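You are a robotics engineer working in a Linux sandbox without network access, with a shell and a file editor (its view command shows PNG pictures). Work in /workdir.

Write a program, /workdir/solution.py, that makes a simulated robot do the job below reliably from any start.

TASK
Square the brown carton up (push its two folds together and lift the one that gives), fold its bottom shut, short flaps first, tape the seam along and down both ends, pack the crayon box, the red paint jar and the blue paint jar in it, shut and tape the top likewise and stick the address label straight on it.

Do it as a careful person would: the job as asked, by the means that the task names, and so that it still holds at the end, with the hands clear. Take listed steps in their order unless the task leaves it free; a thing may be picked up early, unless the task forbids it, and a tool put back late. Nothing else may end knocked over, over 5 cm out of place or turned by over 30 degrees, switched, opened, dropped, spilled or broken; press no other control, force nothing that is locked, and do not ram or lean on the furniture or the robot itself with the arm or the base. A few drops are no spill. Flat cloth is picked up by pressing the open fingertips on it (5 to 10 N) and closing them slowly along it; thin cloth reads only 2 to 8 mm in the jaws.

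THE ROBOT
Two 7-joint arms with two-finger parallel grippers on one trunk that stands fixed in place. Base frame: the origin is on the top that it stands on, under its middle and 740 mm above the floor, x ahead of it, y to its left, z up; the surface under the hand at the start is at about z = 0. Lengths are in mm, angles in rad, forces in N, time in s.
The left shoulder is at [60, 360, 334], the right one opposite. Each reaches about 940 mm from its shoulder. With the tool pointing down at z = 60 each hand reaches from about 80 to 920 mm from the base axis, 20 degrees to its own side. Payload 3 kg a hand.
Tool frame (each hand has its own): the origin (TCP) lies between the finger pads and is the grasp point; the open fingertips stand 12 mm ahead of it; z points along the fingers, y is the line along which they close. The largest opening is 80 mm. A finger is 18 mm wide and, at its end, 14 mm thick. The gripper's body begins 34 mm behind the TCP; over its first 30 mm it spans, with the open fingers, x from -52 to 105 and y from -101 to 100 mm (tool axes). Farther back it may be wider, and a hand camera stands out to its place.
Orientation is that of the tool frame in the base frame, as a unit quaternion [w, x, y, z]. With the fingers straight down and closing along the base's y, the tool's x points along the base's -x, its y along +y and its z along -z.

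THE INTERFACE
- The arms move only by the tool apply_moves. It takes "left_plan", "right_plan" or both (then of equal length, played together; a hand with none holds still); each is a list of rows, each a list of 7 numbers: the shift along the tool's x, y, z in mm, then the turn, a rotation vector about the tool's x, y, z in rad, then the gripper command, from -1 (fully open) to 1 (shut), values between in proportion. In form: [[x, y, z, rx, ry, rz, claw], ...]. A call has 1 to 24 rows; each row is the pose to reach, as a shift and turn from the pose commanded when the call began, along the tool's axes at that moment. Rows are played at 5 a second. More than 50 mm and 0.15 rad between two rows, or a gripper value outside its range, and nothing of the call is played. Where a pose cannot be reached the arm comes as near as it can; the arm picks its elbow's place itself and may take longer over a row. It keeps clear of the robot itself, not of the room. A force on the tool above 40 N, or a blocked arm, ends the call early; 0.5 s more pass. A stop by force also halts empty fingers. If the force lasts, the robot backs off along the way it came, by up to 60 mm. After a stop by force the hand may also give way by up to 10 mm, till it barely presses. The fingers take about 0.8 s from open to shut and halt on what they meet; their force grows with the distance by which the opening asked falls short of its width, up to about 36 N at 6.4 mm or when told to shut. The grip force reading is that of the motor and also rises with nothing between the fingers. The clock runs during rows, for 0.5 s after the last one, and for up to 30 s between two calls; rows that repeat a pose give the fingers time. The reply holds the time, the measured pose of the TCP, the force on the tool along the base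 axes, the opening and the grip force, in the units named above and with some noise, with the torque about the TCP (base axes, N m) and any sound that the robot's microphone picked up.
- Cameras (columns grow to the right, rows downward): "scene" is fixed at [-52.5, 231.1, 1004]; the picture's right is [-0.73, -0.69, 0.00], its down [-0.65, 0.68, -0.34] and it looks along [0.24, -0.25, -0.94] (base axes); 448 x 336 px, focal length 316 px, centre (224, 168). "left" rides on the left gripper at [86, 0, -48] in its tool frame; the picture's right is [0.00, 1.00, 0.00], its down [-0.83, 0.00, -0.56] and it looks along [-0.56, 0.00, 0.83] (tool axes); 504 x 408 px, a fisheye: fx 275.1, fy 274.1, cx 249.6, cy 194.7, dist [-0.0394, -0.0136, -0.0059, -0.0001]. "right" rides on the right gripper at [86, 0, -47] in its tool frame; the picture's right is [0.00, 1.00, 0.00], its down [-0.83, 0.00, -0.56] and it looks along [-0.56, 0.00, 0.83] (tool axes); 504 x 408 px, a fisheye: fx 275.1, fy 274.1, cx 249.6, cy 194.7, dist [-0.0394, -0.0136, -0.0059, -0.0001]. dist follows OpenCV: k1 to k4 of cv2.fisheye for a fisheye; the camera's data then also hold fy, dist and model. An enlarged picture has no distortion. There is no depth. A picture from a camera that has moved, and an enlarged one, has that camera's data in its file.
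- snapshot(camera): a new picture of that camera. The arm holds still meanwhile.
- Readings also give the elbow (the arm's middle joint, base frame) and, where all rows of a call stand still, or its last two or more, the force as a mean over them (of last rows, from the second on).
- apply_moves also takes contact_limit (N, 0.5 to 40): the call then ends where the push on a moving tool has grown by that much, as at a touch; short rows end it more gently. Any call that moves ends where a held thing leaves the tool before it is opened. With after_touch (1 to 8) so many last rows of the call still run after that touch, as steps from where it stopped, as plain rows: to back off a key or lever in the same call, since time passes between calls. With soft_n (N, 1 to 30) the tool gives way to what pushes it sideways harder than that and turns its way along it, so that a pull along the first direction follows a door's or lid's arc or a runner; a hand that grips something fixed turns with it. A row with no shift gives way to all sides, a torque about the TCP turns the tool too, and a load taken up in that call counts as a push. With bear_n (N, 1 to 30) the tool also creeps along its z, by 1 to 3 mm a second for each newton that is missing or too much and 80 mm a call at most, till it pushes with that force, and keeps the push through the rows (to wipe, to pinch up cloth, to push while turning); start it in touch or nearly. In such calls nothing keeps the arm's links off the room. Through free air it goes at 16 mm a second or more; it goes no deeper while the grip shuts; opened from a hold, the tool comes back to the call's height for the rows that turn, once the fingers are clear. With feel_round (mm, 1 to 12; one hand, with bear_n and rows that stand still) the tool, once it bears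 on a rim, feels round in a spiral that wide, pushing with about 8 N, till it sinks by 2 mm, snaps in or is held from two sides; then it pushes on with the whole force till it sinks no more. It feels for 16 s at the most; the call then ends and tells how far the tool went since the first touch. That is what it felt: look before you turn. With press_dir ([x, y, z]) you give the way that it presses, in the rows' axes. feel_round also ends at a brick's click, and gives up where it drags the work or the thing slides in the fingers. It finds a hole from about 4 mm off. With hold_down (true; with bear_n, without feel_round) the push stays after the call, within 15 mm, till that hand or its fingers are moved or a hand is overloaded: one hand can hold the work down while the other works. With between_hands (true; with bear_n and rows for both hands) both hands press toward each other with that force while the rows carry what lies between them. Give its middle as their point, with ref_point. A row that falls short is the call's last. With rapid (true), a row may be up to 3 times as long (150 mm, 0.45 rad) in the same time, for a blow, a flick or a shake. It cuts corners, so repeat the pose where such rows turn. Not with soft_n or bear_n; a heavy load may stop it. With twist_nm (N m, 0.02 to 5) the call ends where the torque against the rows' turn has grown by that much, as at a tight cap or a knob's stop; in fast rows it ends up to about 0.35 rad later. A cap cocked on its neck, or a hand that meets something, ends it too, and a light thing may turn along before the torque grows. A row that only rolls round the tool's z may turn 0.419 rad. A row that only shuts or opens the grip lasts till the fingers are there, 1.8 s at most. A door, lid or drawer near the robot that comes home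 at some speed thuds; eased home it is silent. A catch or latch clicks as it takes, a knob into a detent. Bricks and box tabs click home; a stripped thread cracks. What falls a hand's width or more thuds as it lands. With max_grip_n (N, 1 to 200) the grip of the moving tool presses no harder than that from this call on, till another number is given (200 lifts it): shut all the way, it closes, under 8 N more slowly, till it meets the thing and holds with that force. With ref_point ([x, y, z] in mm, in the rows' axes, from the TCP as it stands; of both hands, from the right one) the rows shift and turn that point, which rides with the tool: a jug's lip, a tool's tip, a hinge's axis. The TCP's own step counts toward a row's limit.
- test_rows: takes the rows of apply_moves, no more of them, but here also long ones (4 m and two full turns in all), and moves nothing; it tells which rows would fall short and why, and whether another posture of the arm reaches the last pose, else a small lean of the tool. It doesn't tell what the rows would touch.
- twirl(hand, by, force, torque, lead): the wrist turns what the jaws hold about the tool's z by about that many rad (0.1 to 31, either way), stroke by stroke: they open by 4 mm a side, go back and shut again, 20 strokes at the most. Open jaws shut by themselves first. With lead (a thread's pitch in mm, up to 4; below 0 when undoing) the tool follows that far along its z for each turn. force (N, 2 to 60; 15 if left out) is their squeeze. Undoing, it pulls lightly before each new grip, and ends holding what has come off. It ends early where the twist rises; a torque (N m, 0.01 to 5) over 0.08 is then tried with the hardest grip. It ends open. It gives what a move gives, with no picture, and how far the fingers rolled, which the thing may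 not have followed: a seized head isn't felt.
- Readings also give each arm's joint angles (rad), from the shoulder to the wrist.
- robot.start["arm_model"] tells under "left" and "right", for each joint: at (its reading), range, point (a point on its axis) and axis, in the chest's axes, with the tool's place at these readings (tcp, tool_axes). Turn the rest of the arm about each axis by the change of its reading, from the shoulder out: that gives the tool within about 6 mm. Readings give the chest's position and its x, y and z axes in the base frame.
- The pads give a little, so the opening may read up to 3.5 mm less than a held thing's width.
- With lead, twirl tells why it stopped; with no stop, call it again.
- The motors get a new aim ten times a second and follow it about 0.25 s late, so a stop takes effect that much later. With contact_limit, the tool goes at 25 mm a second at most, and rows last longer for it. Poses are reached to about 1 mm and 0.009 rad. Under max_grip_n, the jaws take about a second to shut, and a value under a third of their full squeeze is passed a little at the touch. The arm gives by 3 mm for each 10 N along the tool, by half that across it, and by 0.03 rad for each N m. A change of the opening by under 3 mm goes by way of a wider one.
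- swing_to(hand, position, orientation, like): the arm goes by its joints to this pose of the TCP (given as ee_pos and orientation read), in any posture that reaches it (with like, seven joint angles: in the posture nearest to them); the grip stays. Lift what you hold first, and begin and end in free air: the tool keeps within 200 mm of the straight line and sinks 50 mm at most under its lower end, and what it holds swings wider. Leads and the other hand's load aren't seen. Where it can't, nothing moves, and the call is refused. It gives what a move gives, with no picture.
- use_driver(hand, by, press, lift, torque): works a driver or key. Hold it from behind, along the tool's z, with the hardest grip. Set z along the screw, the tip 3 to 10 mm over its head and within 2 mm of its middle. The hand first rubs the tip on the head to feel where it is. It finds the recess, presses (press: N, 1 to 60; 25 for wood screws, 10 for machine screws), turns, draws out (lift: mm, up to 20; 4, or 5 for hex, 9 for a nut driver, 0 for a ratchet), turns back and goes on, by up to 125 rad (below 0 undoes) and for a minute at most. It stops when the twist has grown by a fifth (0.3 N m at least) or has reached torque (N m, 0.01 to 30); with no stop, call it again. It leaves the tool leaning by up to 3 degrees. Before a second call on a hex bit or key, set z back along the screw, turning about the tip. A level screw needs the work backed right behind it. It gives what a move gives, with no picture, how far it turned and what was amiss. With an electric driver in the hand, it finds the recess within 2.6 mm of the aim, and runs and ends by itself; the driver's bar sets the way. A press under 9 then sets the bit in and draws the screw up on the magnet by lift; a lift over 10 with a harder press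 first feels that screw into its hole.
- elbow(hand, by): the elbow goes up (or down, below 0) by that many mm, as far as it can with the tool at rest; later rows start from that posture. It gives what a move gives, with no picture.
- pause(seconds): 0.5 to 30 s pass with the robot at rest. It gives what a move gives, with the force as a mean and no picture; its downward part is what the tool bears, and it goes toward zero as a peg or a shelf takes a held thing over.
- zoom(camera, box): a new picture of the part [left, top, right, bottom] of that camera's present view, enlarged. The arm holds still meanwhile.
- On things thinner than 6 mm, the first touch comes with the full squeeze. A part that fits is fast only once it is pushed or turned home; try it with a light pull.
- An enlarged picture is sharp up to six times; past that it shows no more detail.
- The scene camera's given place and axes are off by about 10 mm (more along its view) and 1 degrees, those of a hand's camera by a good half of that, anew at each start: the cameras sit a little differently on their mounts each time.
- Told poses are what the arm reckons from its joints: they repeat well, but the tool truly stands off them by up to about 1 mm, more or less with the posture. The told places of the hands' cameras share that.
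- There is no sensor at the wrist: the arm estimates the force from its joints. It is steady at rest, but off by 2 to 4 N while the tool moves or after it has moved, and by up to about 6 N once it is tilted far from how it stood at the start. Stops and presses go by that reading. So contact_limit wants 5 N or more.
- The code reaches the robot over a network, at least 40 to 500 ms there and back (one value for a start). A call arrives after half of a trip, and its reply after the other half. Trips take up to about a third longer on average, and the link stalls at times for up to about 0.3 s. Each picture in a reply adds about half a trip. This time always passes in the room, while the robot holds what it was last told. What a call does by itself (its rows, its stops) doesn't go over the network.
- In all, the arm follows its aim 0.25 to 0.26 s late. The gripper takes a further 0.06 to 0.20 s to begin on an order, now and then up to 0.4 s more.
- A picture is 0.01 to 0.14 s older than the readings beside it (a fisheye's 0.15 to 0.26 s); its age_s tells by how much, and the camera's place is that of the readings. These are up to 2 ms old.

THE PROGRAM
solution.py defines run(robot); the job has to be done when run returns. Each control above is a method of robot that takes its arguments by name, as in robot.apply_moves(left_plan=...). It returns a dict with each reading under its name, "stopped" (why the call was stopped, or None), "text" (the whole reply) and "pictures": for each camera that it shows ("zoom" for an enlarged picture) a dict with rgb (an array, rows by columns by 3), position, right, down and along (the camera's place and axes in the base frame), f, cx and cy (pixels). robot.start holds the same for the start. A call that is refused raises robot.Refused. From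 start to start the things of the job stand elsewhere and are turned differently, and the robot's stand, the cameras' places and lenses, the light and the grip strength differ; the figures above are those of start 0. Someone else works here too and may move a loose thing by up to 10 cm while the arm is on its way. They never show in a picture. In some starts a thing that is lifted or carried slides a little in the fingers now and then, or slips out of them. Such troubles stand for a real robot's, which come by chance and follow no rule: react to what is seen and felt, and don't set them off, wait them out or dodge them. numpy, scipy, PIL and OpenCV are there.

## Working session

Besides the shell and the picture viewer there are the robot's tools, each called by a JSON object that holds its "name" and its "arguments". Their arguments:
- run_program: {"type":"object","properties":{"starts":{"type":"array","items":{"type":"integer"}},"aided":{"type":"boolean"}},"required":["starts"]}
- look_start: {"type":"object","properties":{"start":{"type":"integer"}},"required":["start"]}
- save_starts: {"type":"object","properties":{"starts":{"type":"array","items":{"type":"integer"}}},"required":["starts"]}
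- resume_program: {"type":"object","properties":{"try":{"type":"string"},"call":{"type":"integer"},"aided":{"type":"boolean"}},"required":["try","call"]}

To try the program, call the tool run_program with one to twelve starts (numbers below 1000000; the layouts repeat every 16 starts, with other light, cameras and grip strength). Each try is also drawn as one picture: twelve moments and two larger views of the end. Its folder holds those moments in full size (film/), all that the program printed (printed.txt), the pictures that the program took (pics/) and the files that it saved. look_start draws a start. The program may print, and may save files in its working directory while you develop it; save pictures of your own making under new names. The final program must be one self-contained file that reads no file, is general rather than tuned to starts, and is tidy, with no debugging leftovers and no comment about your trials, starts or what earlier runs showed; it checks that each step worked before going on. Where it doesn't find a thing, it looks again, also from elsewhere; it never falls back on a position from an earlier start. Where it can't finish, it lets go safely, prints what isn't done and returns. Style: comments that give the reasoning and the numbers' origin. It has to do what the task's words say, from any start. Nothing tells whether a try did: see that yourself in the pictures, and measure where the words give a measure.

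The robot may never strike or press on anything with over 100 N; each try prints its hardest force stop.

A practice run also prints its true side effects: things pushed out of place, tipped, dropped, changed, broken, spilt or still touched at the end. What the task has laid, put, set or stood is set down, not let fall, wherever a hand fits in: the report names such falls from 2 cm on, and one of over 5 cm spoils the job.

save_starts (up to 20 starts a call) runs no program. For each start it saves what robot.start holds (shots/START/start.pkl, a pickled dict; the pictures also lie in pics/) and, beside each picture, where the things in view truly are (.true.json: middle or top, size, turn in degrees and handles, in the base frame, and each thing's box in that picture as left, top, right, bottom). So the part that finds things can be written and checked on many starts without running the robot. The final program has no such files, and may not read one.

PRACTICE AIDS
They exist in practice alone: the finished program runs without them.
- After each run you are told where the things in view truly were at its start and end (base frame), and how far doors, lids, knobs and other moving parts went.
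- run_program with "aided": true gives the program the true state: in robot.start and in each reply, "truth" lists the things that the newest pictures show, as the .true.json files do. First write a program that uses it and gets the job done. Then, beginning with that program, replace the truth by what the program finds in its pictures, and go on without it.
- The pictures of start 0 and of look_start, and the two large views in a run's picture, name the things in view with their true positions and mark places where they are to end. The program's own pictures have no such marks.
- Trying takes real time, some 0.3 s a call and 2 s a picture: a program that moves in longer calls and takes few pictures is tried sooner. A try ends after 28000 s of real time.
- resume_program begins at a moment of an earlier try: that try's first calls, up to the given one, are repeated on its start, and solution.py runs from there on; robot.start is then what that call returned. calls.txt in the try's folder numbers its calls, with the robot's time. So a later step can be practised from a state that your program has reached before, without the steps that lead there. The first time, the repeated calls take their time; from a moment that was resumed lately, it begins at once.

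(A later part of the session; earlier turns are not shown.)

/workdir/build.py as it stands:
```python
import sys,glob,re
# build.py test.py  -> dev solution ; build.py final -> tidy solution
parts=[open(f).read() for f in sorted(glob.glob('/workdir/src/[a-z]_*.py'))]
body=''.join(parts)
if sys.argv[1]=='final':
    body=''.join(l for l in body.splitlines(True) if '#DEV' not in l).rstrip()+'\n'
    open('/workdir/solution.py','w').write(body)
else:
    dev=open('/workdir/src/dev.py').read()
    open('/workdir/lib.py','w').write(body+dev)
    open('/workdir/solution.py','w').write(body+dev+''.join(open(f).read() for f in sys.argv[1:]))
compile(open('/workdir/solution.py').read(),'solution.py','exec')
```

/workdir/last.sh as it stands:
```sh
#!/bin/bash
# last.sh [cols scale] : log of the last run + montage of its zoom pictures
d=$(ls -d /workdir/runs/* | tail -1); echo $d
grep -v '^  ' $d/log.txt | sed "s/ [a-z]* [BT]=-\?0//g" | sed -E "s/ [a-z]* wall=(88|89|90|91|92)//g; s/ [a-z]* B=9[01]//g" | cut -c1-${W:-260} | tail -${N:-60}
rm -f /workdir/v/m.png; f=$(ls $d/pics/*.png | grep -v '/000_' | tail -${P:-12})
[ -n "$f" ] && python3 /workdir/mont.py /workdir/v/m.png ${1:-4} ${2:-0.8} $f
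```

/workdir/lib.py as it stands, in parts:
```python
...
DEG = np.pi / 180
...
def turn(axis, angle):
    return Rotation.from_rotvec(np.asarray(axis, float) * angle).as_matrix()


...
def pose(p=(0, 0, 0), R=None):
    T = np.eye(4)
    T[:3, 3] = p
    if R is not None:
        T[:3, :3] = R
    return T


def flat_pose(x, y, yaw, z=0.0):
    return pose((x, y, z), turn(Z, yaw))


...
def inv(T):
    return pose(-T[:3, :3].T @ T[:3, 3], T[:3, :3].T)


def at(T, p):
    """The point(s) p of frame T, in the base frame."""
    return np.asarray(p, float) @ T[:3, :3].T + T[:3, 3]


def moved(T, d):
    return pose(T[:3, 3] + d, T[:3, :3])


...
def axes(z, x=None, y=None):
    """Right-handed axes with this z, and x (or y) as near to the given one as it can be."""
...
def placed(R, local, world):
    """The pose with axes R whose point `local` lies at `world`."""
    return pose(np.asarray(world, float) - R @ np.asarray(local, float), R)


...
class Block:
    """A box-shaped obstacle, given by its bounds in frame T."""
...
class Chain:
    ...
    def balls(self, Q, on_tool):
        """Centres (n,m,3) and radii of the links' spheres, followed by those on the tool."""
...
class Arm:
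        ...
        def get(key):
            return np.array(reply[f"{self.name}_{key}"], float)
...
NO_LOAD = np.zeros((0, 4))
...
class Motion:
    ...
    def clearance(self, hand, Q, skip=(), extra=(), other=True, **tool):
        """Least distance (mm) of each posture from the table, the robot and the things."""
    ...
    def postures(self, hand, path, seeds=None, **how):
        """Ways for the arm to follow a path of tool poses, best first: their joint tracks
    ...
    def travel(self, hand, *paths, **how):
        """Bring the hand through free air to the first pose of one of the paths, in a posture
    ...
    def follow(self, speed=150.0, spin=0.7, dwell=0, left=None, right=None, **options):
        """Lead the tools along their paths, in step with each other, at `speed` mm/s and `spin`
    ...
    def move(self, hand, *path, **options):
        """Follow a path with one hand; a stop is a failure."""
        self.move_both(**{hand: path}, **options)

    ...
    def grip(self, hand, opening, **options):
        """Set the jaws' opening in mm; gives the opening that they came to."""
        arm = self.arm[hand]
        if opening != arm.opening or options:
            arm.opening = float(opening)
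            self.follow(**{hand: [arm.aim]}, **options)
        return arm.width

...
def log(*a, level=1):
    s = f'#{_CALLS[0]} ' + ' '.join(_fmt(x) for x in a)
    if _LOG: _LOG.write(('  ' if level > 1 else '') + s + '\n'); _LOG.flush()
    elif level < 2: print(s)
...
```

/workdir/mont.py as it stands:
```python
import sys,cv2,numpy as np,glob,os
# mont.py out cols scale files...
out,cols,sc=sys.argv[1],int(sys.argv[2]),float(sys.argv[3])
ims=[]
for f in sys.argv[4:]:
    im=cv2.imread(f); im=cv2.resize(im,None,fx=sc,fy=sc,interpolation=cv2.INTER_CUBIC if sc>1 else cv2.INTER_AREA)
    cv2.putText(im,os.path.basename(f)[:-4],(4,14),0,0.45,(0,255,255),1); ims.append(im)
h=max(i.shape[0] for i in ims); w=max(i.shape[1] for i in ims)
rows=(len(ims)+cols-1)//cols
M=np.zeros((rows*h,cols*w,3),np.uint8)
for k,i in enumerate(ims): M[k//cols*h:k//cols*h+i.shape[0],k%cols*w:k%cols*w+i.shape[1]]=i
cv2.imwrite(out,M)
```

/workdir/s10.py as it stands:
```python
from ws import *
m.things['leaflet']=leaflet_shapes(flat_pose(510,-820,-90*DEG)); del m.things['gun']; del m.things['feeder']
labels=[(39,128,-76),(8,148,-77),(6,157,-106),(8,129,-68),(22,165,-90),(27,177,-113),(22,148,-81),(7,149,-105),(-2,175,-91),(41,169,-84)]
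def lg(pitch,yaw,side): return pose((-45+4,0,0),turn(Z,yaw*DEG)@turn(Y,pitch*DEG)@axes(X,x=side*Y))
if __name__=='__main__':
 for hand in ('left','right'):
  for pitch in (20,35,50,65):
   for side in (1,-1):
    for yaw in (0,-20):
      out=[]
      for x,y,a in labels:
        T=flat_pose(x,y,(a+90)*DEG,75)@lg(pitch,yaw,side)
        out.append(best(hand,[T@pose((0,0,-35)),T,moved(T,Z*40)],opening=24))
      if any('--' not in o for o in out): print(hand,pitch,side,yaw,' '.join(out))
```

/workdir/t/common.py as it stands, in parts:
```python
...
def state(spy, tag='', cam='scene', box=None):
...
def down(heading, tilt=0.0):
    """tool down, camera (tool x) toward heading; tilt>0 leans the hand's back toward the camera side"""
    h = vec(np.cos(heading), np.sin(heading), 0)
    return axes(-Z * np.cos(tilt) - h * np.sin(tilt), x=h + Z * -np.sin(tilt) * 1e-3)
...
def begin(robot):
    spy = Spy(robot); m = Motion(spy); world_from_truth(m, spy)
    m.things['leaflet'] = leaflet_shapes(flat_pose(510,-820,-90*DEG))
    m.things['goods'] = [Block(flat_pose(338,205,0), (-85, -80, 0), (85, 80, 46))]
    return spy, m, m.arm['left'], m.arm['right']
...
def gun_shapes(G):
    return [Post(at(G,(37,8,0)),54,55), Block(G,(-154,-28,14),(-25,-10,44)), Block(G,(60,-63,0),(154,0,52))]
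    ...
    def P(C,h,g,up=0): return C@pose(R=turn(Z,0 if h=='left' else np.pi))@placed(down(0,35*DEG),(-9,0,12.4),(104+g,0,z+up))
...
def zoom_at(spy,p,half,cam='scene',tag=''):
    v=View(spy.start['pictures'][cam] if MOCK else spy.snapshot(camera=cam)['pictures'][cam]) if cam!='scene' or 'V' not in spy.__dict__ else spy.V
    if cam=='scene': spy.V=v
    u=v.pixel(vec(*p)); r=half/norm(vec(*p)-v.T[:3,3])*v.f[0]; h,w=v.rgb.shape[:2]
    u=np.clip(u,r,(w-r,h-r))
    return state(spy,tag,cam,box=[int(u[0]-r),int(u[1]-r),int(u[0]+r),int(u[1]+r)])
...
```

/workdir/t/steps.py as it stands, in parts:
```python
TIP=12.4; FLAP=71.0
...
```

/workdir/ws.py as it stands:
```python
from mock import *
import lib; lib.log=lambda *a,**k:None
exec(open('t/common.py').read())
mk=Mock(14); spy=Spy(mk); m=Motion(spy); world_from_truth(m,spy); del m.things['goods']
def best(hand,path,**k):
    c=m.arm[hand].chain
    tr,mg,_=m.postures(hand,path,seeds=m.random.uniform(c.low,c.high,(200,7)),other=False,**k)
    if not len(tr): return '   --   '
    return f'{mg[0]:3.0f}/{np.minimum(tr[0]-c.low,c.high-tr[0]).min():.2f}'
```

```bash
cd /workdir && ./last.sh 4 0.7 | grep -v STATE; d=$(ls -d runs/* | tail -1); python3 mont.py v/m.png 4 0.7 $(ls $d/pics/*{zoom,right}.png | grep -v 000_ | sort)
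```

```text
/workdir/runs/048_start14
#10 swing right [-281.0 -275.7 1115.4] q [1.02 -0.79 0.78 1.07 -1.11 0.90 0.84] off 1.38 None
#11 swing right [-418.7 75.1 646.3] q [0.59 -0.79 1.56 1.49 -0.74 1.17 0.68] off 0.48 None
#15 ({'name': 'address label', 'centre': [22.0, 165.0, 75.0], 'size': [62.0, 90.0, 0.0], 'yaw': -90.0, 'tilt': 0, 'foot_top_z': [74.0, 76.0]} {'name': 'label feeder', 'centre': [60.0, 165.0, 38.0], 'size': [120.0, 118.0, 75.0], 'yaw': -90.0, 'tilt': 0, 'foot_t
#19 ({'name': 'address label', 'centre': [23.0, 165.0, 81.0], 'size': [62.0, 90.0, 0.0], 'yaw': -90.0, 'tilt': 0, 'foot_top_z': [75.0, 87.0]} {'name': 'label feeder', 'centre': [60.0, 165.0, 38.0], 'size': [120.0, 118.0, 75.0], 'yaw': -90.0, 'tilt': 0, 'foot_t
#20 None
#22 ({'name': 'address label', 'centre': [25.0, 165.0, 86.0], 'size': [62.0, 90.0, 0.0], 'yaw': -90.0, 'tilt': 6, 'foot_top_z': [75.0, 96.0]} {'name': 'label feeder', 'centre': [60.0, 165.0, 38.0], 'size': [120.0, 118.0, 75.0], 'yaw': -90.0, 'tilt': 0, 'foot_t
#23 None
#25 ({'name': 'address label', 'centre': [30.0, 165.0, 99.0], 'size': [62.0, 90.0, 0.0], 'yaw': -90.0, 'tilt': 31, 'foot_top_z': [75.0, 122.0]} {'name': 'label feeder', 'centre': [60.0, 165.0, 38.0], 'size': [120.0, 118.0, 75.0], 'yaw': -90.0, 'tilt': 0, 'foot
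#26 None
#28 ({'name': 'address label', 'centre': [38.0, 165.0, 119.0], 'size': [62.0, 90.0, 0.0], 'yaw': -90.0, 'tilt': 50, 'foot_top_z': [85.0, 153.0]} {'name': 'label feeder', 'centre': [60.0, 165.0, 38.0], 'size': [120.0, 118.0, 75.0], 'yaw': -90.0, 'tilt': 0, 'foo
#29 None
#31 ({'name': 'address label', 'centre': [64.0, 165.0, 179.0], 'size': [62.0, 90.0, 0.0], 'yaw': -90.0, 'tilt': 50, 'foot_top_z': [145.0, 213.0]} {'name': 'label feeder', 'centre': [60.0, 165.0, 38.0], 'size': [120.0, 118.0, 75.0], 'yaw': -90.0, 'tilt': 0, 'fo
```

View /workdir/v/m.png

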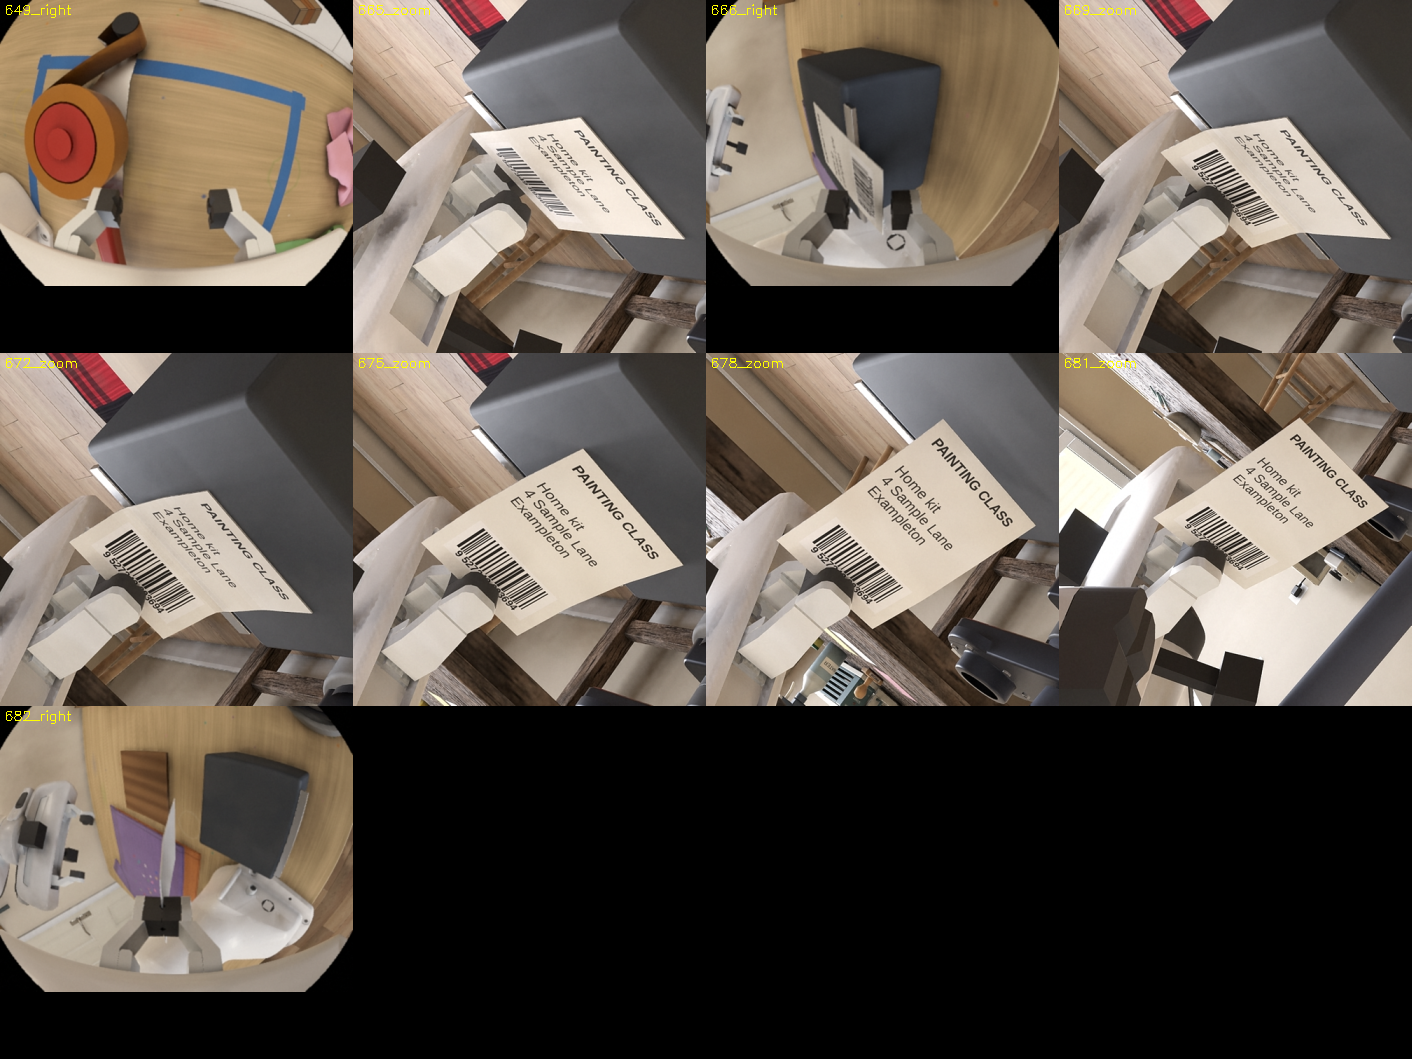

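```bash
cd /workdir; grep "swing right" runs/048_start14/log.txt | cut -c1-150; cat > s11.py <<'EOF'
from s10 import *
np.set_printoptions(precision=2,suppress=True)
print(m.arm['left'].chain.low,m.arm['left'].chain.high)
for hand in ('left','right'):
  c=m.arm[hand].chain
  for x,y,a in ((22,165,-90),(27,177,-113),(8,129,-68)):
   for pitch in (35,):
    side=-1 if a<-85 else 1
    T=flat_pose(x,y,(a+90)*DEG,75)@lg(pitch,0,side)
    tr,mg,_=m.postures(hand,[T@pose((0,0,-25)),T,moved(T,Z*40)],seeds=m.random.uniform(c.low,c.high,(400,7)),other=False,opening=24)
    seen=[]
    for t,g in zip(tr,mg):
        if g>-5 and all(np.abs(t[1]-s).max()>0.9 for s in seen):
            seen.append(t[1]); P,r=c.balls(t[1],NO_LOAD); print(hand,a,round(g),t[1],'elbow',P[0,10].round())
EOF
python3 s11.py
```

```text
  #4 swing right [434.8 -731.5 256.1] q [-1.60 -0.06 0.67 2.50 -1.38 0.02 -1.92] off 0.03 None
  #5 swing right [605.5 -491.4 427.4] q [-1.14 -0.41 0.93 2.31 -0.62 0.55 -1.06] off 0.05 None
  #6 swing right [490.8 -62.1 418.3] q [-0.71 -0.78 1.22 2.15 0.23 1.04 -0.26] off 0.05 None
  #7 swing right [379.4 106.5 610.1] q [-0.30 -0.67 0.96 1.88 0.52 1.01 -0.26] off 0.04 None
  #8 swing right [218.6 150.6 819.8] q [0.05 -0.60 0.72 1.61 0.88 1.00 -0.32] off 0.01 None
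  #9 swing right [153.6 -222.8 1097.5] q [-0.02 -0.83 0.18 1.27 0.22 0.99 -0.05] off 0.01 None
#10 swing right [-281.0 -275.7 1115.4] q [1.02 -0.79 0.78 1.07 -1.11 0.90 0.84] off 1.38 None
#11 swing right [-418.7 75.1 646.3] q [0.59 -0.79 1.56 1.49 -0.74 1.17 0.68] off 0.48 None
  #12 swing right [-47.5 164.4 112.3] q [-0.07 -1.13 2.01 2.00 0.15 1.02 0.33] off 0.01 None
[-2.86 -1.73 -2.86  0.1  -2.86 -0.58 -3.65] [2.86 1.73 2.86 3.04 2.86 3.12 2.08]
left -90 14 [ 2.33  0.16  0.06  2.83 -0.7   1.08 -1.68] elbow [-34. 267. 633.]
left -90 14 [ 0.92  0.84  1.28  2.75 -1.18  1.72 -1.29] elbow [150. 112. 526.]
left -90 14 [-2.27 -0.99 -1.84  2.74 -1.24  1.85 -1.25] elbow [178.  98. 488.]
left -90 14 [-2.69  0.35 -1.06  2.86 -0.33  0.91 -1.97] elbow [-104.  360.  617.]
left -90 14 [ 0.5  -0.38  2.05  2.87 -0.28  0.9  -2.  ] elbow [-110.  369.  613.]
left -90 14 [-2.15  1.09 -1.15  2.83  0.68  1.07 -2.75] elbow [-166.  566.  450.]
left -90 14 [ 0.99 -1.1   1.99  2.83  0.69  1.07 -2.75] elbow [-166.  567.  448.]
left -90 14 [-1.35 -0.2  -2.57  2.82 -0.78  1.15 -1.61] elbow [-11. 242. 630.]
left -90 1 [-0.41 -0.17  2.82  2.84 -0.64  1.04 -1.73] elbow [-49. 284. 632.]
left -113 3 [-1.35  1.67 -0.9   2.95  1.29  1.53 -3.15] elbow [ 63. 676. 250.]
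left -113 0 [-2.69  0.12 -0.98  3.02 -0.84  0.92 -1.7 ] elbow [-45. 335. 642.]
left -113 0 [ 0.49 -0.13  2.13  3.02 -0.84  0.91 -1.71] elbow [-47. 337. 642.]
left -113 2 [ 1.73 -1.59  2.22  2.96  1.25  1.44 -3.13] elbow [ 44. 681. 277.]
left -68 4 [ 2.14  0.28  0.06  2.59 -0.5   1.2   1.44] elbow [-35. 221. 614.]
left -68 4 [ 0.63 -1.28  1.94  2.57  0.73  1.36  0.39] elbow [-236.  482.  396.]
left -68 4 [-2.48  1.37 -1.21  2.56  0.78  1.42  0.34] elbow [-236.  494.  369.]
left -68 4 [-0.24 -0.35  2.51  2.61 -0.27  1.11  1.25] elbow [-95. 271. 608.]
left -68 4 [-1.6  -0.36 -2.52  2.57 -0.65  1.3   1.57] elbow [ 17. 185. 606.]
left -68 3 [ 0.85  0.99  1.24  2.5  -1.06  1.82  1.94] elbow [186.  98. 484.]
left -68 1 [-2.39 -1.33 -1.82  2.48 -1.19  2.1   2.06] elbow [234.  89. 390.]
right -90 14 [-0.11 -1.21  2.04  2.03  0.23  0.93  0.3 ] elbow [-239. -254.  410.]
right -90 10 [ 2.65  0.79 -0.72  2.02 -0.44  0.98  0.76] elbow [-152. -186.  512.]
right -113 5 [ 1.52  0.89  0.5   1.59 -0.94  1.69  1.22] elbow [ 35. -68. 478.]
right -113 5 [-0.41 -1.22  2.12  1.66  0.22  1.35  0.51] elbow [-198. -172.  403.]
right -113 5 [ 2.53  0.99 -0.75  1.66 -0.1   1.33  0.72] elbow [-152. -144.  456.]
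right -113 5 [-1.96 -1.18 -2.12  1.56 -1.33  2.01  1.35] elbow [113. -48. 415.]
right -113 5 [ 1.04  1.55  1.4   1.55 -1.72  2.35  1.36] elbow [151. -46. 326.]
right -68 4 [-0.04 -0.86  2.11  2.39 -0.46  0.53 -2.5 ] elbow [-203. -278.  509.]
right -68 4 [ 0.26 -1.39  2.    2.37  0.66  0.59 -3.28] elbow [-266. -370.  356.]
right -68 1 [ 2.6   0.53 -0.58  2.32 -1.03  0.81 -2.13] elbow [-104. -208.  572.]
right -68 4 [-2.82  1.53 -1.17  2.34  0.85  0.69 -3.4 ] elbow [-265. -388.  314.]
```

```bash
cd /workdir && cat > s11.py <<'EOF'
from s10 import *
def lg(pitch,yaw,side,x=-33,z=0): return placed(turn(Y,pitch*DEG)@turn(Z,yaw*DEG)@axes(X,x=side*Y),(0,0,12.4),(x,0,z))
for pitch in (35,42):
   for side in (1,-1):
    for yaw in (-30,-15,0,15,30):
      out=[]
      for x,y,a in labels:
        F=flat_pose(x,y,(a+90)*DEG,75)
        out.append(best('left',[F@lg(pitch,yaw,side,*p) for p in ((-58,30),(-55,0),(-33,0),(-22,40),(-5,70))],opening=24))
      print(pitch,'%2d %3d'%(side,yaw),' '.join(out))
EOF
python3 s11.py
```

```text
35  1 -30   2/0.02   1/0.05    --     14/0.15    --    -29/0.00  -3/0.01    --       --       --   
35  1 -15  17/0.17  14/0.14    --     18/0.24 -12/0.01    --      8/0.08    --    -12/0.03 -11/0.00
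35  1   0  13/0.23  21/0.24   3/0.04  -1/0.34   6/0.09 -46/0.00  21/0.22   3/0.06   3/0.12   8/0.09
35  1  15 -10/0.35  12/0.35  16/0.17 -25/0.44  19/0.21   9/0.09  19/0.30  19/0.19  19/0.24  19/0.20
35  1  30 -38/0.43 -11/0.45  14/0.30 -34/0.56  14/0.33  14/0.17  -7/0.41  14/0.32  14/0.34   8/0.31
35 -1 -30   2/0.02   5/0.05    --      2/0.15    --    -29/0.02  -4/0.01    --    -44/0.00    --   
35 -1 -15  -7/0.12   5/0.13    --     -7/0.24   2/0.02    --     11/0.14    --      7/0.07  -1/0.02
35 -1   0 -19/0.23 -14/0.24   8/0.08 -21/0.34  16/0.16 -46/0.00  -8/0.19  10/0.10  17/0.17  18/0.21
35 -1  15 -34/0.35 -23/0.35  17/0.17 -34/0.43   8/0.21  10/0.10 -18/0.30  15/0.19  19/0.24  -5/0.20
35 -1  30 -38/0.42 -28/0.45  11/0.30 -35/0.54 -10/0.33  14/0.17 -28/0.41   2/0.32  11/0.34 -14/0.31
42  1 -30 -39/0.01   0/0.00 -26/0.03   9/0.09    --    -27/0.03    --    -25/0.05    --       --   
42  1 -15  11/0.11  14/0.14    --     21/0.21 -37/0.00    --      7/0.07    --     -8/0.00 -42/0.01
42  1   0  17/0.17  23/0.23   2/0.02   5/0.27  10/0.10    --     21/0.21   5/0.05   9/0.09   8/0.08
42  1  15  -9/0.29  18/0.29  19/0.19 -24/0.37  21/0.21   4/0.04  25/0.25  18/0.18  24/0.24  20/0.20
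42  1  30 -45/0.42 -12/0.39  25/0.26 -39/0.51  24/0.28  25/0.25 -11/0.36  25/0.28  25/0.30  -5/0.27
42 -1 -30 -46/0.01   0/0.00   3/0.05  12/0.13    --    -27/0.00    --      5/0.05    --       --   
42 -1 -15  -2/0.04  11/0.17    --     -4/0.17 -37/0.00 -11/0.00   7/0.07    --      0/0.01 -41/0.00
42 -1   0 -19/0.17 -10/0.18   3/0.03 -19/0.27  10/0.10    --     -6/0.13   5/0.05  15/0.15   7/0.07
42 -1  15 -30/0.29 -22/0.29  20/0.20 -30/0.37   8/0.16   4/0.04 -18/0.24  14/0.14  22/0.22  -3/0.14
42 -1  30 -45/0.42 -26/0.39  11/0.26 -39/0.48 -10/0.28  25/0.26 -26/0.36   2/0.28  11/0.30 -14/0.27
```

```bash
cd /workdir && cat > t/e28.py <<'EOF'
def lg(pitch,yaw,x=-33,z=0): return placed(turn(Y,pitch*DEG)@turn(Z,yaw*DEG)@axes(X,x=Y),(0,0,TIP),(x,0,z))
def run(robot):
    spy,m,L,R=begin(robot)
    def lab(p,cam='right',half=70):
        r=zoom_at(spy,p,half,cam)
        log([ (at(inv(D),t['centre']),t['yaw'],t['tilt'],t['foot_top_z']) for t in r.get('truth',[]) if 'address' in t['name']], L.force, R.force, L.width)
    m.things['gun']=gun_shapes(flat_pose(183,-528,10*DEG)); del m.things['goods']
    C=flat_pose(461,-140,107*DEG,50); D=C@flat_pose(0,37,np.pi,50)
    m.things['carton']=[Block(C,(-104,-74,-50),(104,74,50))]
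    F=flat_pose(22,165,0,75); m.things['feeder']=[Block(F,(-45,-32,-2),(0,32,1)),Block(F,(-21,-58,-75),(93,58,0))]
    m.grip('left',24); yaw=25
    p=m.travel('left',[F@lg(38,yaw,*a) for a in ((-58,30),(-55,0),(-33,0),(-31,15),(-22,40),(-5,70),(20,110))],skip=('feeder',))
    m.move('left',*p[1:3],speed=40); m.grip('left',0); m.move('left',*p[3:],speed=40); state(spy,cam='left')
    L.load=np.array([(*at(inv(lg(0,yaw)),(x,y,-2)),12) for x in (-35,0,35) for y in (-22,0,22)])
    m.grip('right',24)
    press=lambda x,z:D@placed(down(0,25*DEG),(9,0,TIP),(x,0,z))
    m.travel('right',[press(110,70),press(30,30),press(30,0)],skip=('carton',))
    p=m.travel('left',[D@lg(45,yaw,45-d,h) for d,h in ((50,95),(50,62),(60,50),(65.5,40),(69,30),(70.5,24))],load=NO_LOAD,least=-5,fingers=False)
    for T in p[1:]:
        log(m.follow(left=[T],speed=30)); lab(at(D,(10,0,10)))
    log(m.clearance('left',L.q,load=NO_LOAD,fingers=False))
    m.move('right',press(30,30),press(30,6),speed=80); m.move('right',press(30,-5),speed=20); lab(at(D,(10,0,10)),'left'); log(m.clearance('right',R.q,('carton',),fingers=False))
    m.grip('left',12); lab(at(D,(10,0,10)),'left')
    m.move('left',D@lg(45,yaw,-34,30),speed=20); lab(at(D,(10,0,10)),'left')
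    m.move('left',D@lg(45,yaw,-60,34),speed=20); lab(at(D,(10,0,10)),'left')
    m.move('left',D@lg(45,yaw,-100,70),speed=60); m.move('right',press(40,60)); lab(at(D,(0,0,0)))
EOF
python3 build.py t/common.py t/steps.py t/e28.py && time python3 mock.py 14 047 | cut -c1-200 | grep -v STATE
```

```text
#32 None
#33 () [0.00 0.00 0.00] [0.00 0.00 0.00] 0.00
#34 None
#35 () [0.00 0.00 0.00] [0.00 0.00 0.00] 0.00
#36 None
#37 () [0.00 0.00 0.00] [0.00 0.00 0.00] 0.00
#38 None
#39 () [0.00 0.00 0.00] [0.00 0.00 0.00] 0.00
#40 None
#41 () [0.00 0.00 0.00] [0.00 0.00 0.00] 0.00
#41 [2.26]
#44 () [0.00 0.00 0.00] [0.00 0.00 0.00] 0.00
#44 [14.2]
#46 () [0.00 0.00 0.00] [0.00 0.00 0.00] 12.0
#48 () [0.00 0.00 0.00] [0.00 0.00 0.00] 12.0
#50 () [0.00 0.00 0.00] [0.00 0.00 0.00] 12.0
#53 () [0.00 0.00 0.00] [0.00 0.00 0.00] 12.0
mock ok 60.4 s 54 calls
real	0m4.731s
user	0m4.739s
sys	0m0.132s
```

{"name": "resume_program", "arguments": {"try": "047_start14", "call": 564, "aided": true}}

```text
start 14: the program ran to its end; ended at 996 s after 64 calls; force stops 0; side effects: none; picture: runs/049_start14/film.png
truly, at the start (base frame, mm): crayon box middle [337.0, 247.0, 17.0], turned -176.0 degrees; brown carton inside top [68.0, -165.0, 74.0], turned -90.0 degrees; paint jar middle [384.0, 161.0, 26.0], turned -179.0 degrees; paint jar middle [294.0, 159.0, 26.0], turned -179.0 degrees; address label middle [22.0, 165.0, 75.0], turned -90.0 degrees; carton leaflet middle [510.0, -165.0, 133.0], turned -90.0 degrees; goods board middle [338.0, 205.0, 3.0], turned -179.0 degrees; purple painting shirt middle [370.0, 541.0, 6.0], its own corners (two of the hem, then the upper outer ends) [[203.0, 310.0, 8.0], [536.0, 310.0, 3.0], [622.0, 655.0, 3.0],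 [118.0, 655.0, 8.0]], the middle of its top edge [370.0, 744.0, 6.0], 100% lying open; orange painting shirt middle [330.0, 541.0, 2.0], its own corners (two of the hem, then the upper outer ends) [[163.0, 310.0, 2.0], [497.0, 310.0, 2.0], [582.0, 656.0, 2.0], [78.0, 656.0, 3.0]], the middle of its top edge [330.0, 744.0, 2.0], 100% lying open
truly, at the end (base frame, mm): brown carton middle [529.0, -117.0, 50.0], turned -73.0 degrees; address label middle [426.0, -157.0, 100.0], turned -164.0 degrees; brown carton back top flap middle [426.0, -151.0, 98.0], turned to 90.5 degrees (shut 90.0, open 0.0); brown carton right top flap middle [480.0, -203.0, 90.0], turned to 96.4 degrees (shut 90.0, open 0.0); brown carton left top flap middle [441.0, -75.0, 89.0], turned to 98.5 degrees (shut 90.0, open 0.0); brown carton front top flap middle [495.0, -127.0, 98.0], turned to 90.7 degrees (shut 90.0, open 0.0); brown carton back wall middle [392.0, -162.0, 50.0], turned to 91.1 degrees (shut 90.0, open 0.0); brown carton left wall middle [430.0, -42.0, 50.0], turned to 88.9 degrees (shut 90.0, open 0.0); brown carton right wall middle [491.0, -236.0, 50.0], turned to 88.9 degrees (shut 90.0, open 0.0); goods board middle [338.0, 205.0, 3.0], turned -179.0 degrees; label feeder middle [60.0, 165.0, 38.0], turned -90.0 degrees; red tape gun middle [184.0, -529.0, 29.0], turned 10.0 degrees
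truly, parts that move: brown carton front top flap turns from 90 (shut) to 0 (open) degrees: 90.7 at the start, 90.7 to 90.7 on the way, 90.7 at the end; brown carton left top flap turns from 90 (shut) to 0 (open) degrees: 98.5 at the start, 98.5 to 98.5 on the way, 98.5 at the end; brown carton back top flap turns from 90 (shut) to 0 (open) degrees: 90.6 at the start, 90.5 to 90.6 on the way, 90.5 at the end; brown carton left wall turns from 90 (shut) to 0 (open) degrees: 88.9 at the start, 88.9 to 88.9 on the way, 88.9 at the end; brown carton front bottom flap turns from 90 (shut) to 0 (open) degrees: 90 at the start, 90 to 90 on the way, 90 at the end; brown carton right wall turns from 90 (shut) to 0 (open) degrees: 88.9 at the start, 88.9 to 88.9 on the way, 88.9 at the end; brown carton back wall turns from 90 (shut) to 0 (open) degrees: 91.1 at the start, 91.1 to 91.1 on the way, 91.1 at the end; brown carton right bottom flap turns from 90 (shut) to 0 (open) degrees: 89.7 at the start, 89.7 to 89.7 on the way, 89.7 at the end
```

```bash
cd /workdir && ./last.sh 4 0.7 | grep -v STATE; d=$(ls -d runs/* | tail -1); python3 mont.py v/m.png 5 0.6 $(ls $d/pics/*zoom.png | grep -v 000_ | sort)
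```

```text
/workdir/runs/049_start14
#24 swing left [-482.7 588.9 829.3] q [1.81 -0.31 1.78 1.54 -2.02 1.54 -0.47] off 0.64 None
#33 None
#35 (([21.8 -1.05 33.0] -164.0 47 (99.0 166.0))) [-1.30 -0.80 -2.80] [-2.80 0.80 2.00] 0.30
#36 None
#38 (([16.5 -1.50 27.0] -164.0 36 (99.0 154.0))) [-0.60 -1.60 -1.90] [-2.70 0.50 1.80] 0.30
#39 None
#41 (([14.3 -1.87 22.0] -164.0 27 (99.0 144.0))) [-0.20 -0.70 -1.90] [-2.40 0.20 2.20] 0.30
#42 None
#44 (([11.1 -1.95 17.0] -164.0 20 (99.0 134.0))) [-0.20 -0.80 -1.10] [-2.30 -0.20 2.20] 0.30
#45 None
#47 (([10.4 -0.70 14.0] -164.0 12 (99.0 128.0))) [-0.40 -1.10 -0.30] [-2.30 0.30 1.90] 0.30
#47 [2.58]
#51 (([10.4 -0.70 14.0] -164.0 13 (99.0 128.0))) [-1.40 -1.70 -1.90] [-2.60 0.80 18.4] 0.30
#51 [12.6]
#54 (([8.23 -1.07 12.0] -164.0 18 (99.0 124.0))) [-1.20 0.00 -1.90] [-1.90 1.50 18.5] 12.3
#57 (([6.98 -1.73 5.00] -164.0 11 (99.0 110.0))) [-0.20 -1.10 -2.60] [-2.20 1.40 19.4] 12.3
#60 (([6.98 -1.73 5.00] -164.0 11 (99.0 110.0))) [-0.60 -1.20 -2.10] [-1.50 2.00 18.5] 12.3
#64 (([6.02 -1.44 0.00] -164.0 1 (99.0 100.0))) [-0.30 -2.10 -1.90] [0.70 0.60 2.20] 12.3
```

View /workdir/v/m.png

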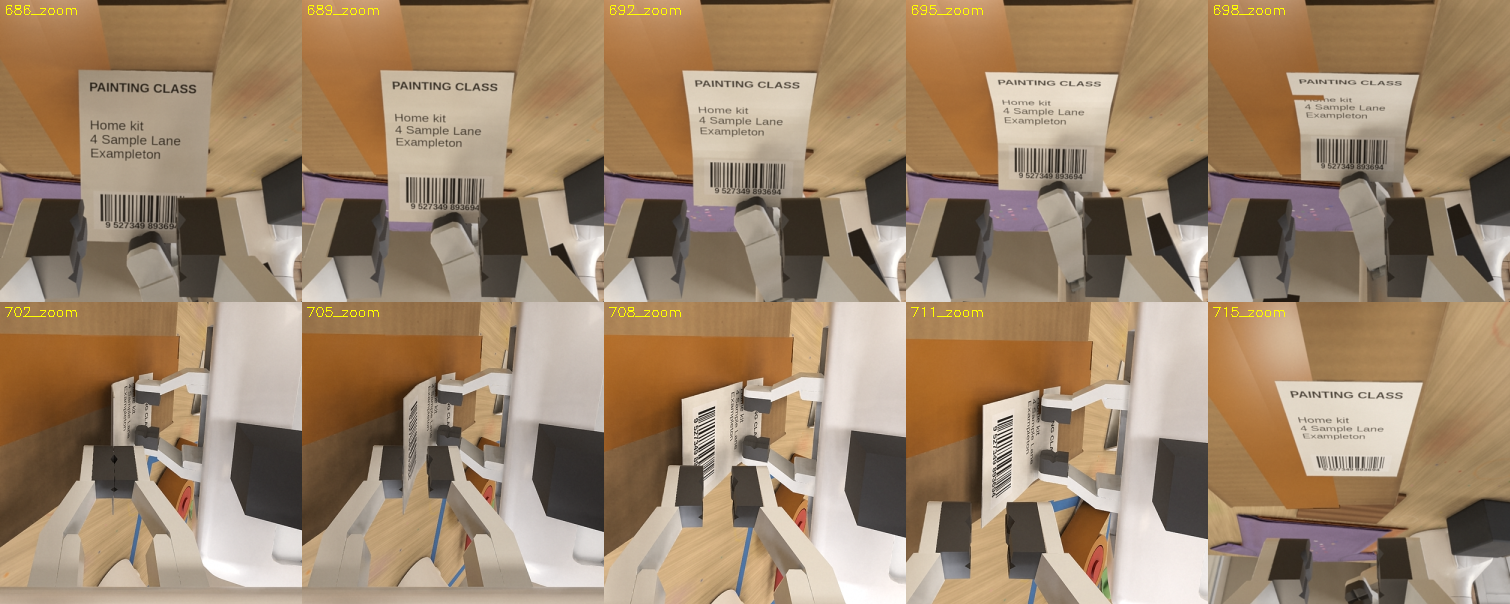

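```bash
cd /workdir; grep "swing" runs/049_start14/log.txt | cut -c1-130; grep -h "^#.* swing\|refused" runs/0[2-4]*/log.txt | cut -c1-200 | tail -20
```

```text
  #2 swing left [332.6 -234.9 340.7] q [0.78 0.40 0.36 1.53 0.10 1.31 -1.40] off 0.02 None
  #3 swing left [273.4 -59.8 805.6] q [1.12 -0.17 0.07 1.14 -0.24 1.69 -1.36] off 0.05 None
  #4 swing left [295.2 442.9 945.8] q [1.54 -0.71 -0.32 0.72 -0.56 2.09 -1.32] off 0.05 None
  #5 swing left [5.90 239.7 959.8] q [1.42 -0.62 0.25 0.88 -0.19 2.03 -1.00] off 0.04 None
  #6 swing left [-297.0 215.1 820.8] q [1.35 -0.54 0.83 1.06 0.13 1.97 -0.66] off 0.04 None
  #7 swing left [-472.6 378.3 632.2] q [1.31 -0.43 1.42 1.23 0.42 1.90 -0.30] off 0.01 None
  #8 swing left [-458.2 636.6 503.7] q [1.25 -0.35 1.98 1.41 0.76 1.82 0.04] off 0.01 None
  #9 swing left [-441.5 343.2 427.5] q [1.53 -0.18 1.38 1.82 0.40 1.65 0.41] off 0.00 None
  #10 swing left [-281.8 158.0 261.0] q [1.76 -0.02 0.82 2.24 0.05 1.48 0.79] off 0.04 None
  #11 swing left [-44.9 160.1 111.4] q [2.02 0.16 0.24 2.65 -0.31 1.32 1.17] off 0.06 None
  #17 swing right [350.5 -637.0 133.2] q [-1.51 0.14 0.39 2.66 -1.73 -0.22 -2.65] off 0.01 None
  #18 swing right [486.0 -559.6 192.5] q [-0.96 -0.04 0.37 2.65 -1.21 0.04 -2.61] off 0.02 None
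  #19 swing right [544.3 -389.3 258.7] q [-0.39 -0.21 0.32 2.64 -0.74 0.31 -2.54] off 0.02 None
  #20 swing right [506.7 -350.8 212.8] q [-0.21 -0.15 0.24 2.62 -0.03 0.56 -2.39] off 0.06 None
  #21 swing right [456.5 -253.0 184.9] q [0.07 -0.10 0.08 2.61 0.63 0.80 -2.21] off 0.02 None
  #22 swing left [-70.9 122.0 212.7] q [2.10 -0.27 0.65 2.89 -0.90 1.35 0.09] off 0.04 None
  #23 swing left [-385.8 156.5 575.9] q [1.97 -0.56 0.94 2.20 -1.16 1.22 -0.15] off 0.04 None
#24 swing left [-482.7 588.9 829.3] q [1.81 -0.31 1.78 1.54 -2.02 1.54 -0.47] off 0.64 None
  #25 swing left [-359.3 270.8 1023.1] q [1.54 -0.36 1.24 1.37 -2.25 1.58 -0.32] off 0.08 None
  #26 swing left [-80.9 274.9 1161.3] q [1.07 -0.57 0.68 1.19 -2.26 1.50 -0.09] off 0.08 None
  #27 swing left [2.20 540.3 1179.2] q [0.83 -0.65 0.12 1.01 -2.49 1.53 0.07] off 0.00 None
  #28 swing left [249.5 76.9 1077.1] q [0.64 -0.41 0.45 1.41 -2.00 1.26 -0.14] off 0.06 None
  #29 swing left [328.9 -203.7 677.5] q [0.56 -0.15 0.73 1.82 -1.57 1.04 -0.37] off 0.01 None
  #30 swing left [566.7 -81.3 428.7] q [0.24 0.13 0.67 1.95 -1.51 0.94 -0.43] off 0.02 None
  #31 swing left [494.5 -128.4 261.0] q [0.18 0.30 0.70 2.11 -1.98 0.54 0.04] off 0.02 None
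  #32 swing left [415.3 -140.7 203.2] q [0.18 0.36 0.74 2.18 -2.18 0.38 0.18] off 0.03 None
#23 swing left [444.3 298.6 242.2] q [0.39 0.01 -0.27 2.27 0.07 1.46 0.09] off 0.31 None
#67 swing right [157.1 -612.7 172.5] q [-1.53 -0.05 0.17 2.61 0.24 1.37 0.67] off 0.18 None
#17 refused right [0.13 -0.73 -1.51 2.94 2.15 -0.41 -0.59] it found no way there; nothing moved
#17 refused right [0.13 -0.77 -1.50 2.96 2.09 -0.44 -0.53] it found no way there; nothing moved
#19 swing right [164.3 -820.5 245.1] q [-0.76 -0.21 -0.51 2.81 0.43 -0.14 -1.97] off 0.22 None
#21 refused right [-2.06 0.18 0.12 2.93 -2.22 -0.39 -3.03] it found no way there; nothing moved
#24 refused right [0.12 -0.82 -1.50 2.98 2.01 -0.49 -0.45] it found no way there; nothing moved
#25 refused right [0.17 -0.59 -1.61 2.87 2.47 -0.33 -0.97] it found no way there; nothing moved
#25 refused right [0.23 -0.47 -1.79 2.82 2.85 -0.30 -1.46] it found no way there; nothing moved
#8 swing right [505.3 -765.0 440.6] q [-1.50 -0.06 1.01 2.28 -1.99 1.23 -0.35] off 0.18 None
#9 refused right [-2.14 0.29 0.65 2.62 -2.35 -0.21 -2.34] it found no way there; nothing moved
#9 refused right [-1.94 0.20 0.45 2.68 -2.26 -0.16 -2.42] it found no way there; nothing moved
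#10 swing right [-281.0 -275.7 1115.4] q [1.02 -0.79 0.78 1.07 -1.11 0.90 0.84] off 1.38 None
#11 swing right [-418.7 75.1 646.3] q [0.59 -0.79 1.56 1.49 -0.74 1.17 0.68] off 0.48 None
#24 swing left [-482.7 588.9 829.3] q [1.81 -0.31 1.78 1.54 -2.02 1.54 -0.47] off 0.64 None
```

```bash
cd /workdir && for r in 014 015 016 017 020; do echo == $r; grep -v '^  ' runs/${r}_start14/log.txt | grep -v TEXT | sed -E 's/.*STATE.*(left wall=[0-9-]*).*/\1/' | cut -c1-120 | paste -sd' ' | sed 's/ #/\n#/g' | head -12; done; grep -h "the held thing" runs/04*/log.txt | cut -c1-260 | head -3; head -c 1500 runs/049_start14/calls.txt | tail -5
```

```text
== 014
#1 (2 0 None) F -0.55 0.20 4.00 [-99.9 2.95] [240.1 3.49]
#2 (2 6 None) F 11.1 1.10 2.40 [-99.1 2.38] [239.1 3.81]
#3 (7 6 None) F 11.1 1.20 2.40 [-99.3 2.38] [238.7 14.8] left wall=2
#5 (7 10 None) F 20.3 2.30 2.70 [-99.1 2.32] [238.6 15.5] left wall=2
#7 (12 10 None) F 21.4 2.60 4.30 [-99.3 2.32] [237.7 26.7] left wall=2
#9 (20 8 None) F 19.8 1.60 3.00 [-101.4 2.14] [233.9 45.7] left wall=2
#11 rows left t 64.5 [481.4 -17.6 13.5] err [1.53 10.4 -0.70] 0.02 F [0.40 -0.40 -0.10] w 50.1 q [0.70 0.62 0.04 2.15 0.
#11 rows right t 64.5 [474.6 -361.9 101.3] err [0.31 -14.1 2.47] 0.02 F [0.90 -0.30 0.60] w 49.8 q [1.39 0.45 -1.24 2.62
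#11 (40 6 stopped in row 6 (right hand): the force on the tool passed its limit at 40 N (the readings are from after the left wall=2
#13 (60 5 None) F 0.50 -2.00 2.10 [-98.1 7.95] [168.9 119.2] left wall=2
#15 (80 5 None) F -0.25 -2.00 2.30 [-99.5 15.2] [124.8 136.5] left wall=2
#17 (72 None) F -1.10 -2.00 1.20 [-99.5 15.3] [148.2 131.8] left wall=2
== 015
#1 (2 0 None) F -0.90 0.20 0.90 [-100.0 2.86] [239.6 13.1]
#2 (2 6 None) F 12.8 0.70 2.40 [-99.2 2.38] [238.9 13.2]
#3 (7 6 None) F 11.6 0.80 2.50 [-99.4 2.48] [238.3 25.2] left wall=2
#5 (12 6 None) F 12.8 0.80 2.30 [-99.7 2.48] [237.0 38.2] left wall=2
#7 (20 6 None) F 16.1 0.50 4.80 [-101.6 2.27] [232.7 56.9] left wall=2
#9 (40 6 None) F 30.2 4.90 11.0 [-107.8 1.95] [216.6 101.3] left wall=2
#11 rows left t 64.8 [481.3 -17.1 13.3] err [1.37 7.24 -4.55] 0.20 F [-0.10 -0.70 0.30] w 50.1 q [0.70 0.62 0.03 2.15 0.
#11 rows right t 64.8 [474.5 -357.0 110.2] err [-0.43 -46.1 -24.3] 0.03 F [-0.60 -0.50 1.00] w 49.8 q [1.55 0.61 -1.33 2
#11 (60 5 stopped in row 2 (right hand): the force on the tool passed its limit at 49 N (the readings are from after the left wall=2
== 016
#16 3 7 [3.6 6.3 F14 z2 a2] [3.5 8.2 F14 z1 a2] [3.4 9.9 F12 z4 a8] [3.7 11.4 F12 z2 a2] [3.7 11.5 F1 z-1 a2]
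#31 4 11 [4.0 6.0 F12 z-0 a2] [3.6 8.3 F13 z1 a2] [3.8 9.5 F11 z0 a8] [4.0 11.0 F14 z0 a2] [4.7 11.7 F0 z-1 a2]
#46 5 14 [4.3 6.3 F13 z-3 a2] [4.4 8.3 F14 z-1 a2] [4.4 9.4 F12 z-2 a8] [4.3 10.9 F13 z-1 a2] [4.4 11.9 F12 z-2 a2]
#61 6 17 [8.5 6.5 F7 z3 a2] [8.9 7.6 F8 z3 a2] [8.4 9.0 F8 z4 a2] [8.5 10.4 F8 z3 a2] [8.5 12.3 F6 z3 a2]
#76 7 20 [9.1 6.6 F8 z3 a2] [9.4 7.4 F8 z1 a2] [9.3 8.9 F8 z2 a2] [9.1 10.2 F8 z2 a2] [9.5 11.6 F7 z2 a2]
== 017
#1 (2 0 None) F -1.25 -0.20 0.90 [-100.4 3.45] [240.4 8.85]
#2 (2 12 None) F 24.5 6.00 2.00 [-99.0 3.61] [238.9 10.0]
#3 (8 12 None) F 23.0 5.20 4.70 [-99.0 3.61] [237.3 25.4] left wall=9
#5 (14 10 None) F 18.2 3.40 4.00 [-99.2 3.64] [234.7 38.0] left wall=14
#7 (20 8 None) F 14.8 2.40 6.40 [-99.5 3.55] [230.6 51.4] left wall=20
#9 (40 6 None) F 8.55 -1.00 7.10 [-101.0 3.19] [207.0 92.1] left wall=39
#11 (60 5 None) F 5.65 -2.50 8.70 [-101.4 8.14] [169.4 124.2] left wall=62
#13 (80 5 None) F 4.30 -4.60 10.7 [-100.5 15.5] [122.6 141.4] left wall=84
#15 (72 None) F 1.05 -3.80 7.80 [-100.2 15.6] [146.3 135.4] left wall=74
#17 (64 None) F 1.65 -3.50 7.10 [-99.9 15.5] [164.5 127.5] left wall=66
#19 (56 None) F 2.90 -3.30 6.40 [-99.7 15.6] [181.3 117.1] left wall=58
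#21 (45 None) F 0.65 -3.00 3.90 [-99.4 15.7] [201.4 99.6] left wall=47 left wall=47
== 020
#1 (60 3 None) F [12.6 -7.80] [-100.8 17.5] [179.1 117.8] left wall=59
#3 (80 2 None) F [8.45 -10.5] [-98.6 31.9] [142.9 136.0] left wall=80
#5 (110 2 None) F [4.85 -9.90] [-55.5 127.4] [143.7 135.5] left wall=111
#7 (120 2 None) F [4.10 -7.50] [-31.5 153.0] [142.5 135.3] left wall=122
#9 (130 2 None) F [2.05 -6.70] [-3.71 173.5] [142.2 135.3] left wall=132
#11 (140 2 None) F [18.5 5.75] [20.6 192.5] [149.1 131.2] left wall=135
#13 (120 0 None) F [4.25 1.55] [-35.0 156.4] [143.2 132.4] left wall=120
#15 (100 -1 None) F [5.70 -1.30] [-79.6 99.4] [145.1 133.5] left wall=99
#17 (90 -2 None) F [3.25 -4.00] [-92.7 65.8] [145.5 134.1] left wall=89
#19 (80 -2 None) F [3.25 -5.45] [-100.3 31.0] [145.1 134.9] left wall=79 left wall=76
#19 rows left t 549.6 [312.7 245.9 162.4] err [-88.3 499.4 -34.7] 0.54 F [-0.30 -0.20 -1.60] w 0.00 q [0.51 -0.24 -0.19 2.79 0.16 1.04 0.29] stopped in row 7 (left hand): the held thing left the tool
#33 rows left t 614.8 [295.8 157.8 130.8] err [-0.11 -0.10 -71.9] 0.01 F [-0.40 0.20 -1.20] w 0.00 q [0.66 -0.01 0.01 2.65 0.09 1.02 0.08] stopped in row 8 (left hand): the held thing left the tool
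#13 rows left t 584.0 [385.8 161.6 188.8] err [-3.42 372.1 -14.9] 0.93 F [-0.70 0.20 -1.30] w 0.00 q [0.72 -0.08 -0.24 2.53 0.18 1.03 0.36] stopped in row 7 (left hand): the held thing left the tool
73 109.6 s swing_to
74 110.7 s apply_moves
75 112.0 s apply_moves
76 117.5 s apply_moves
77 118.4 s
```

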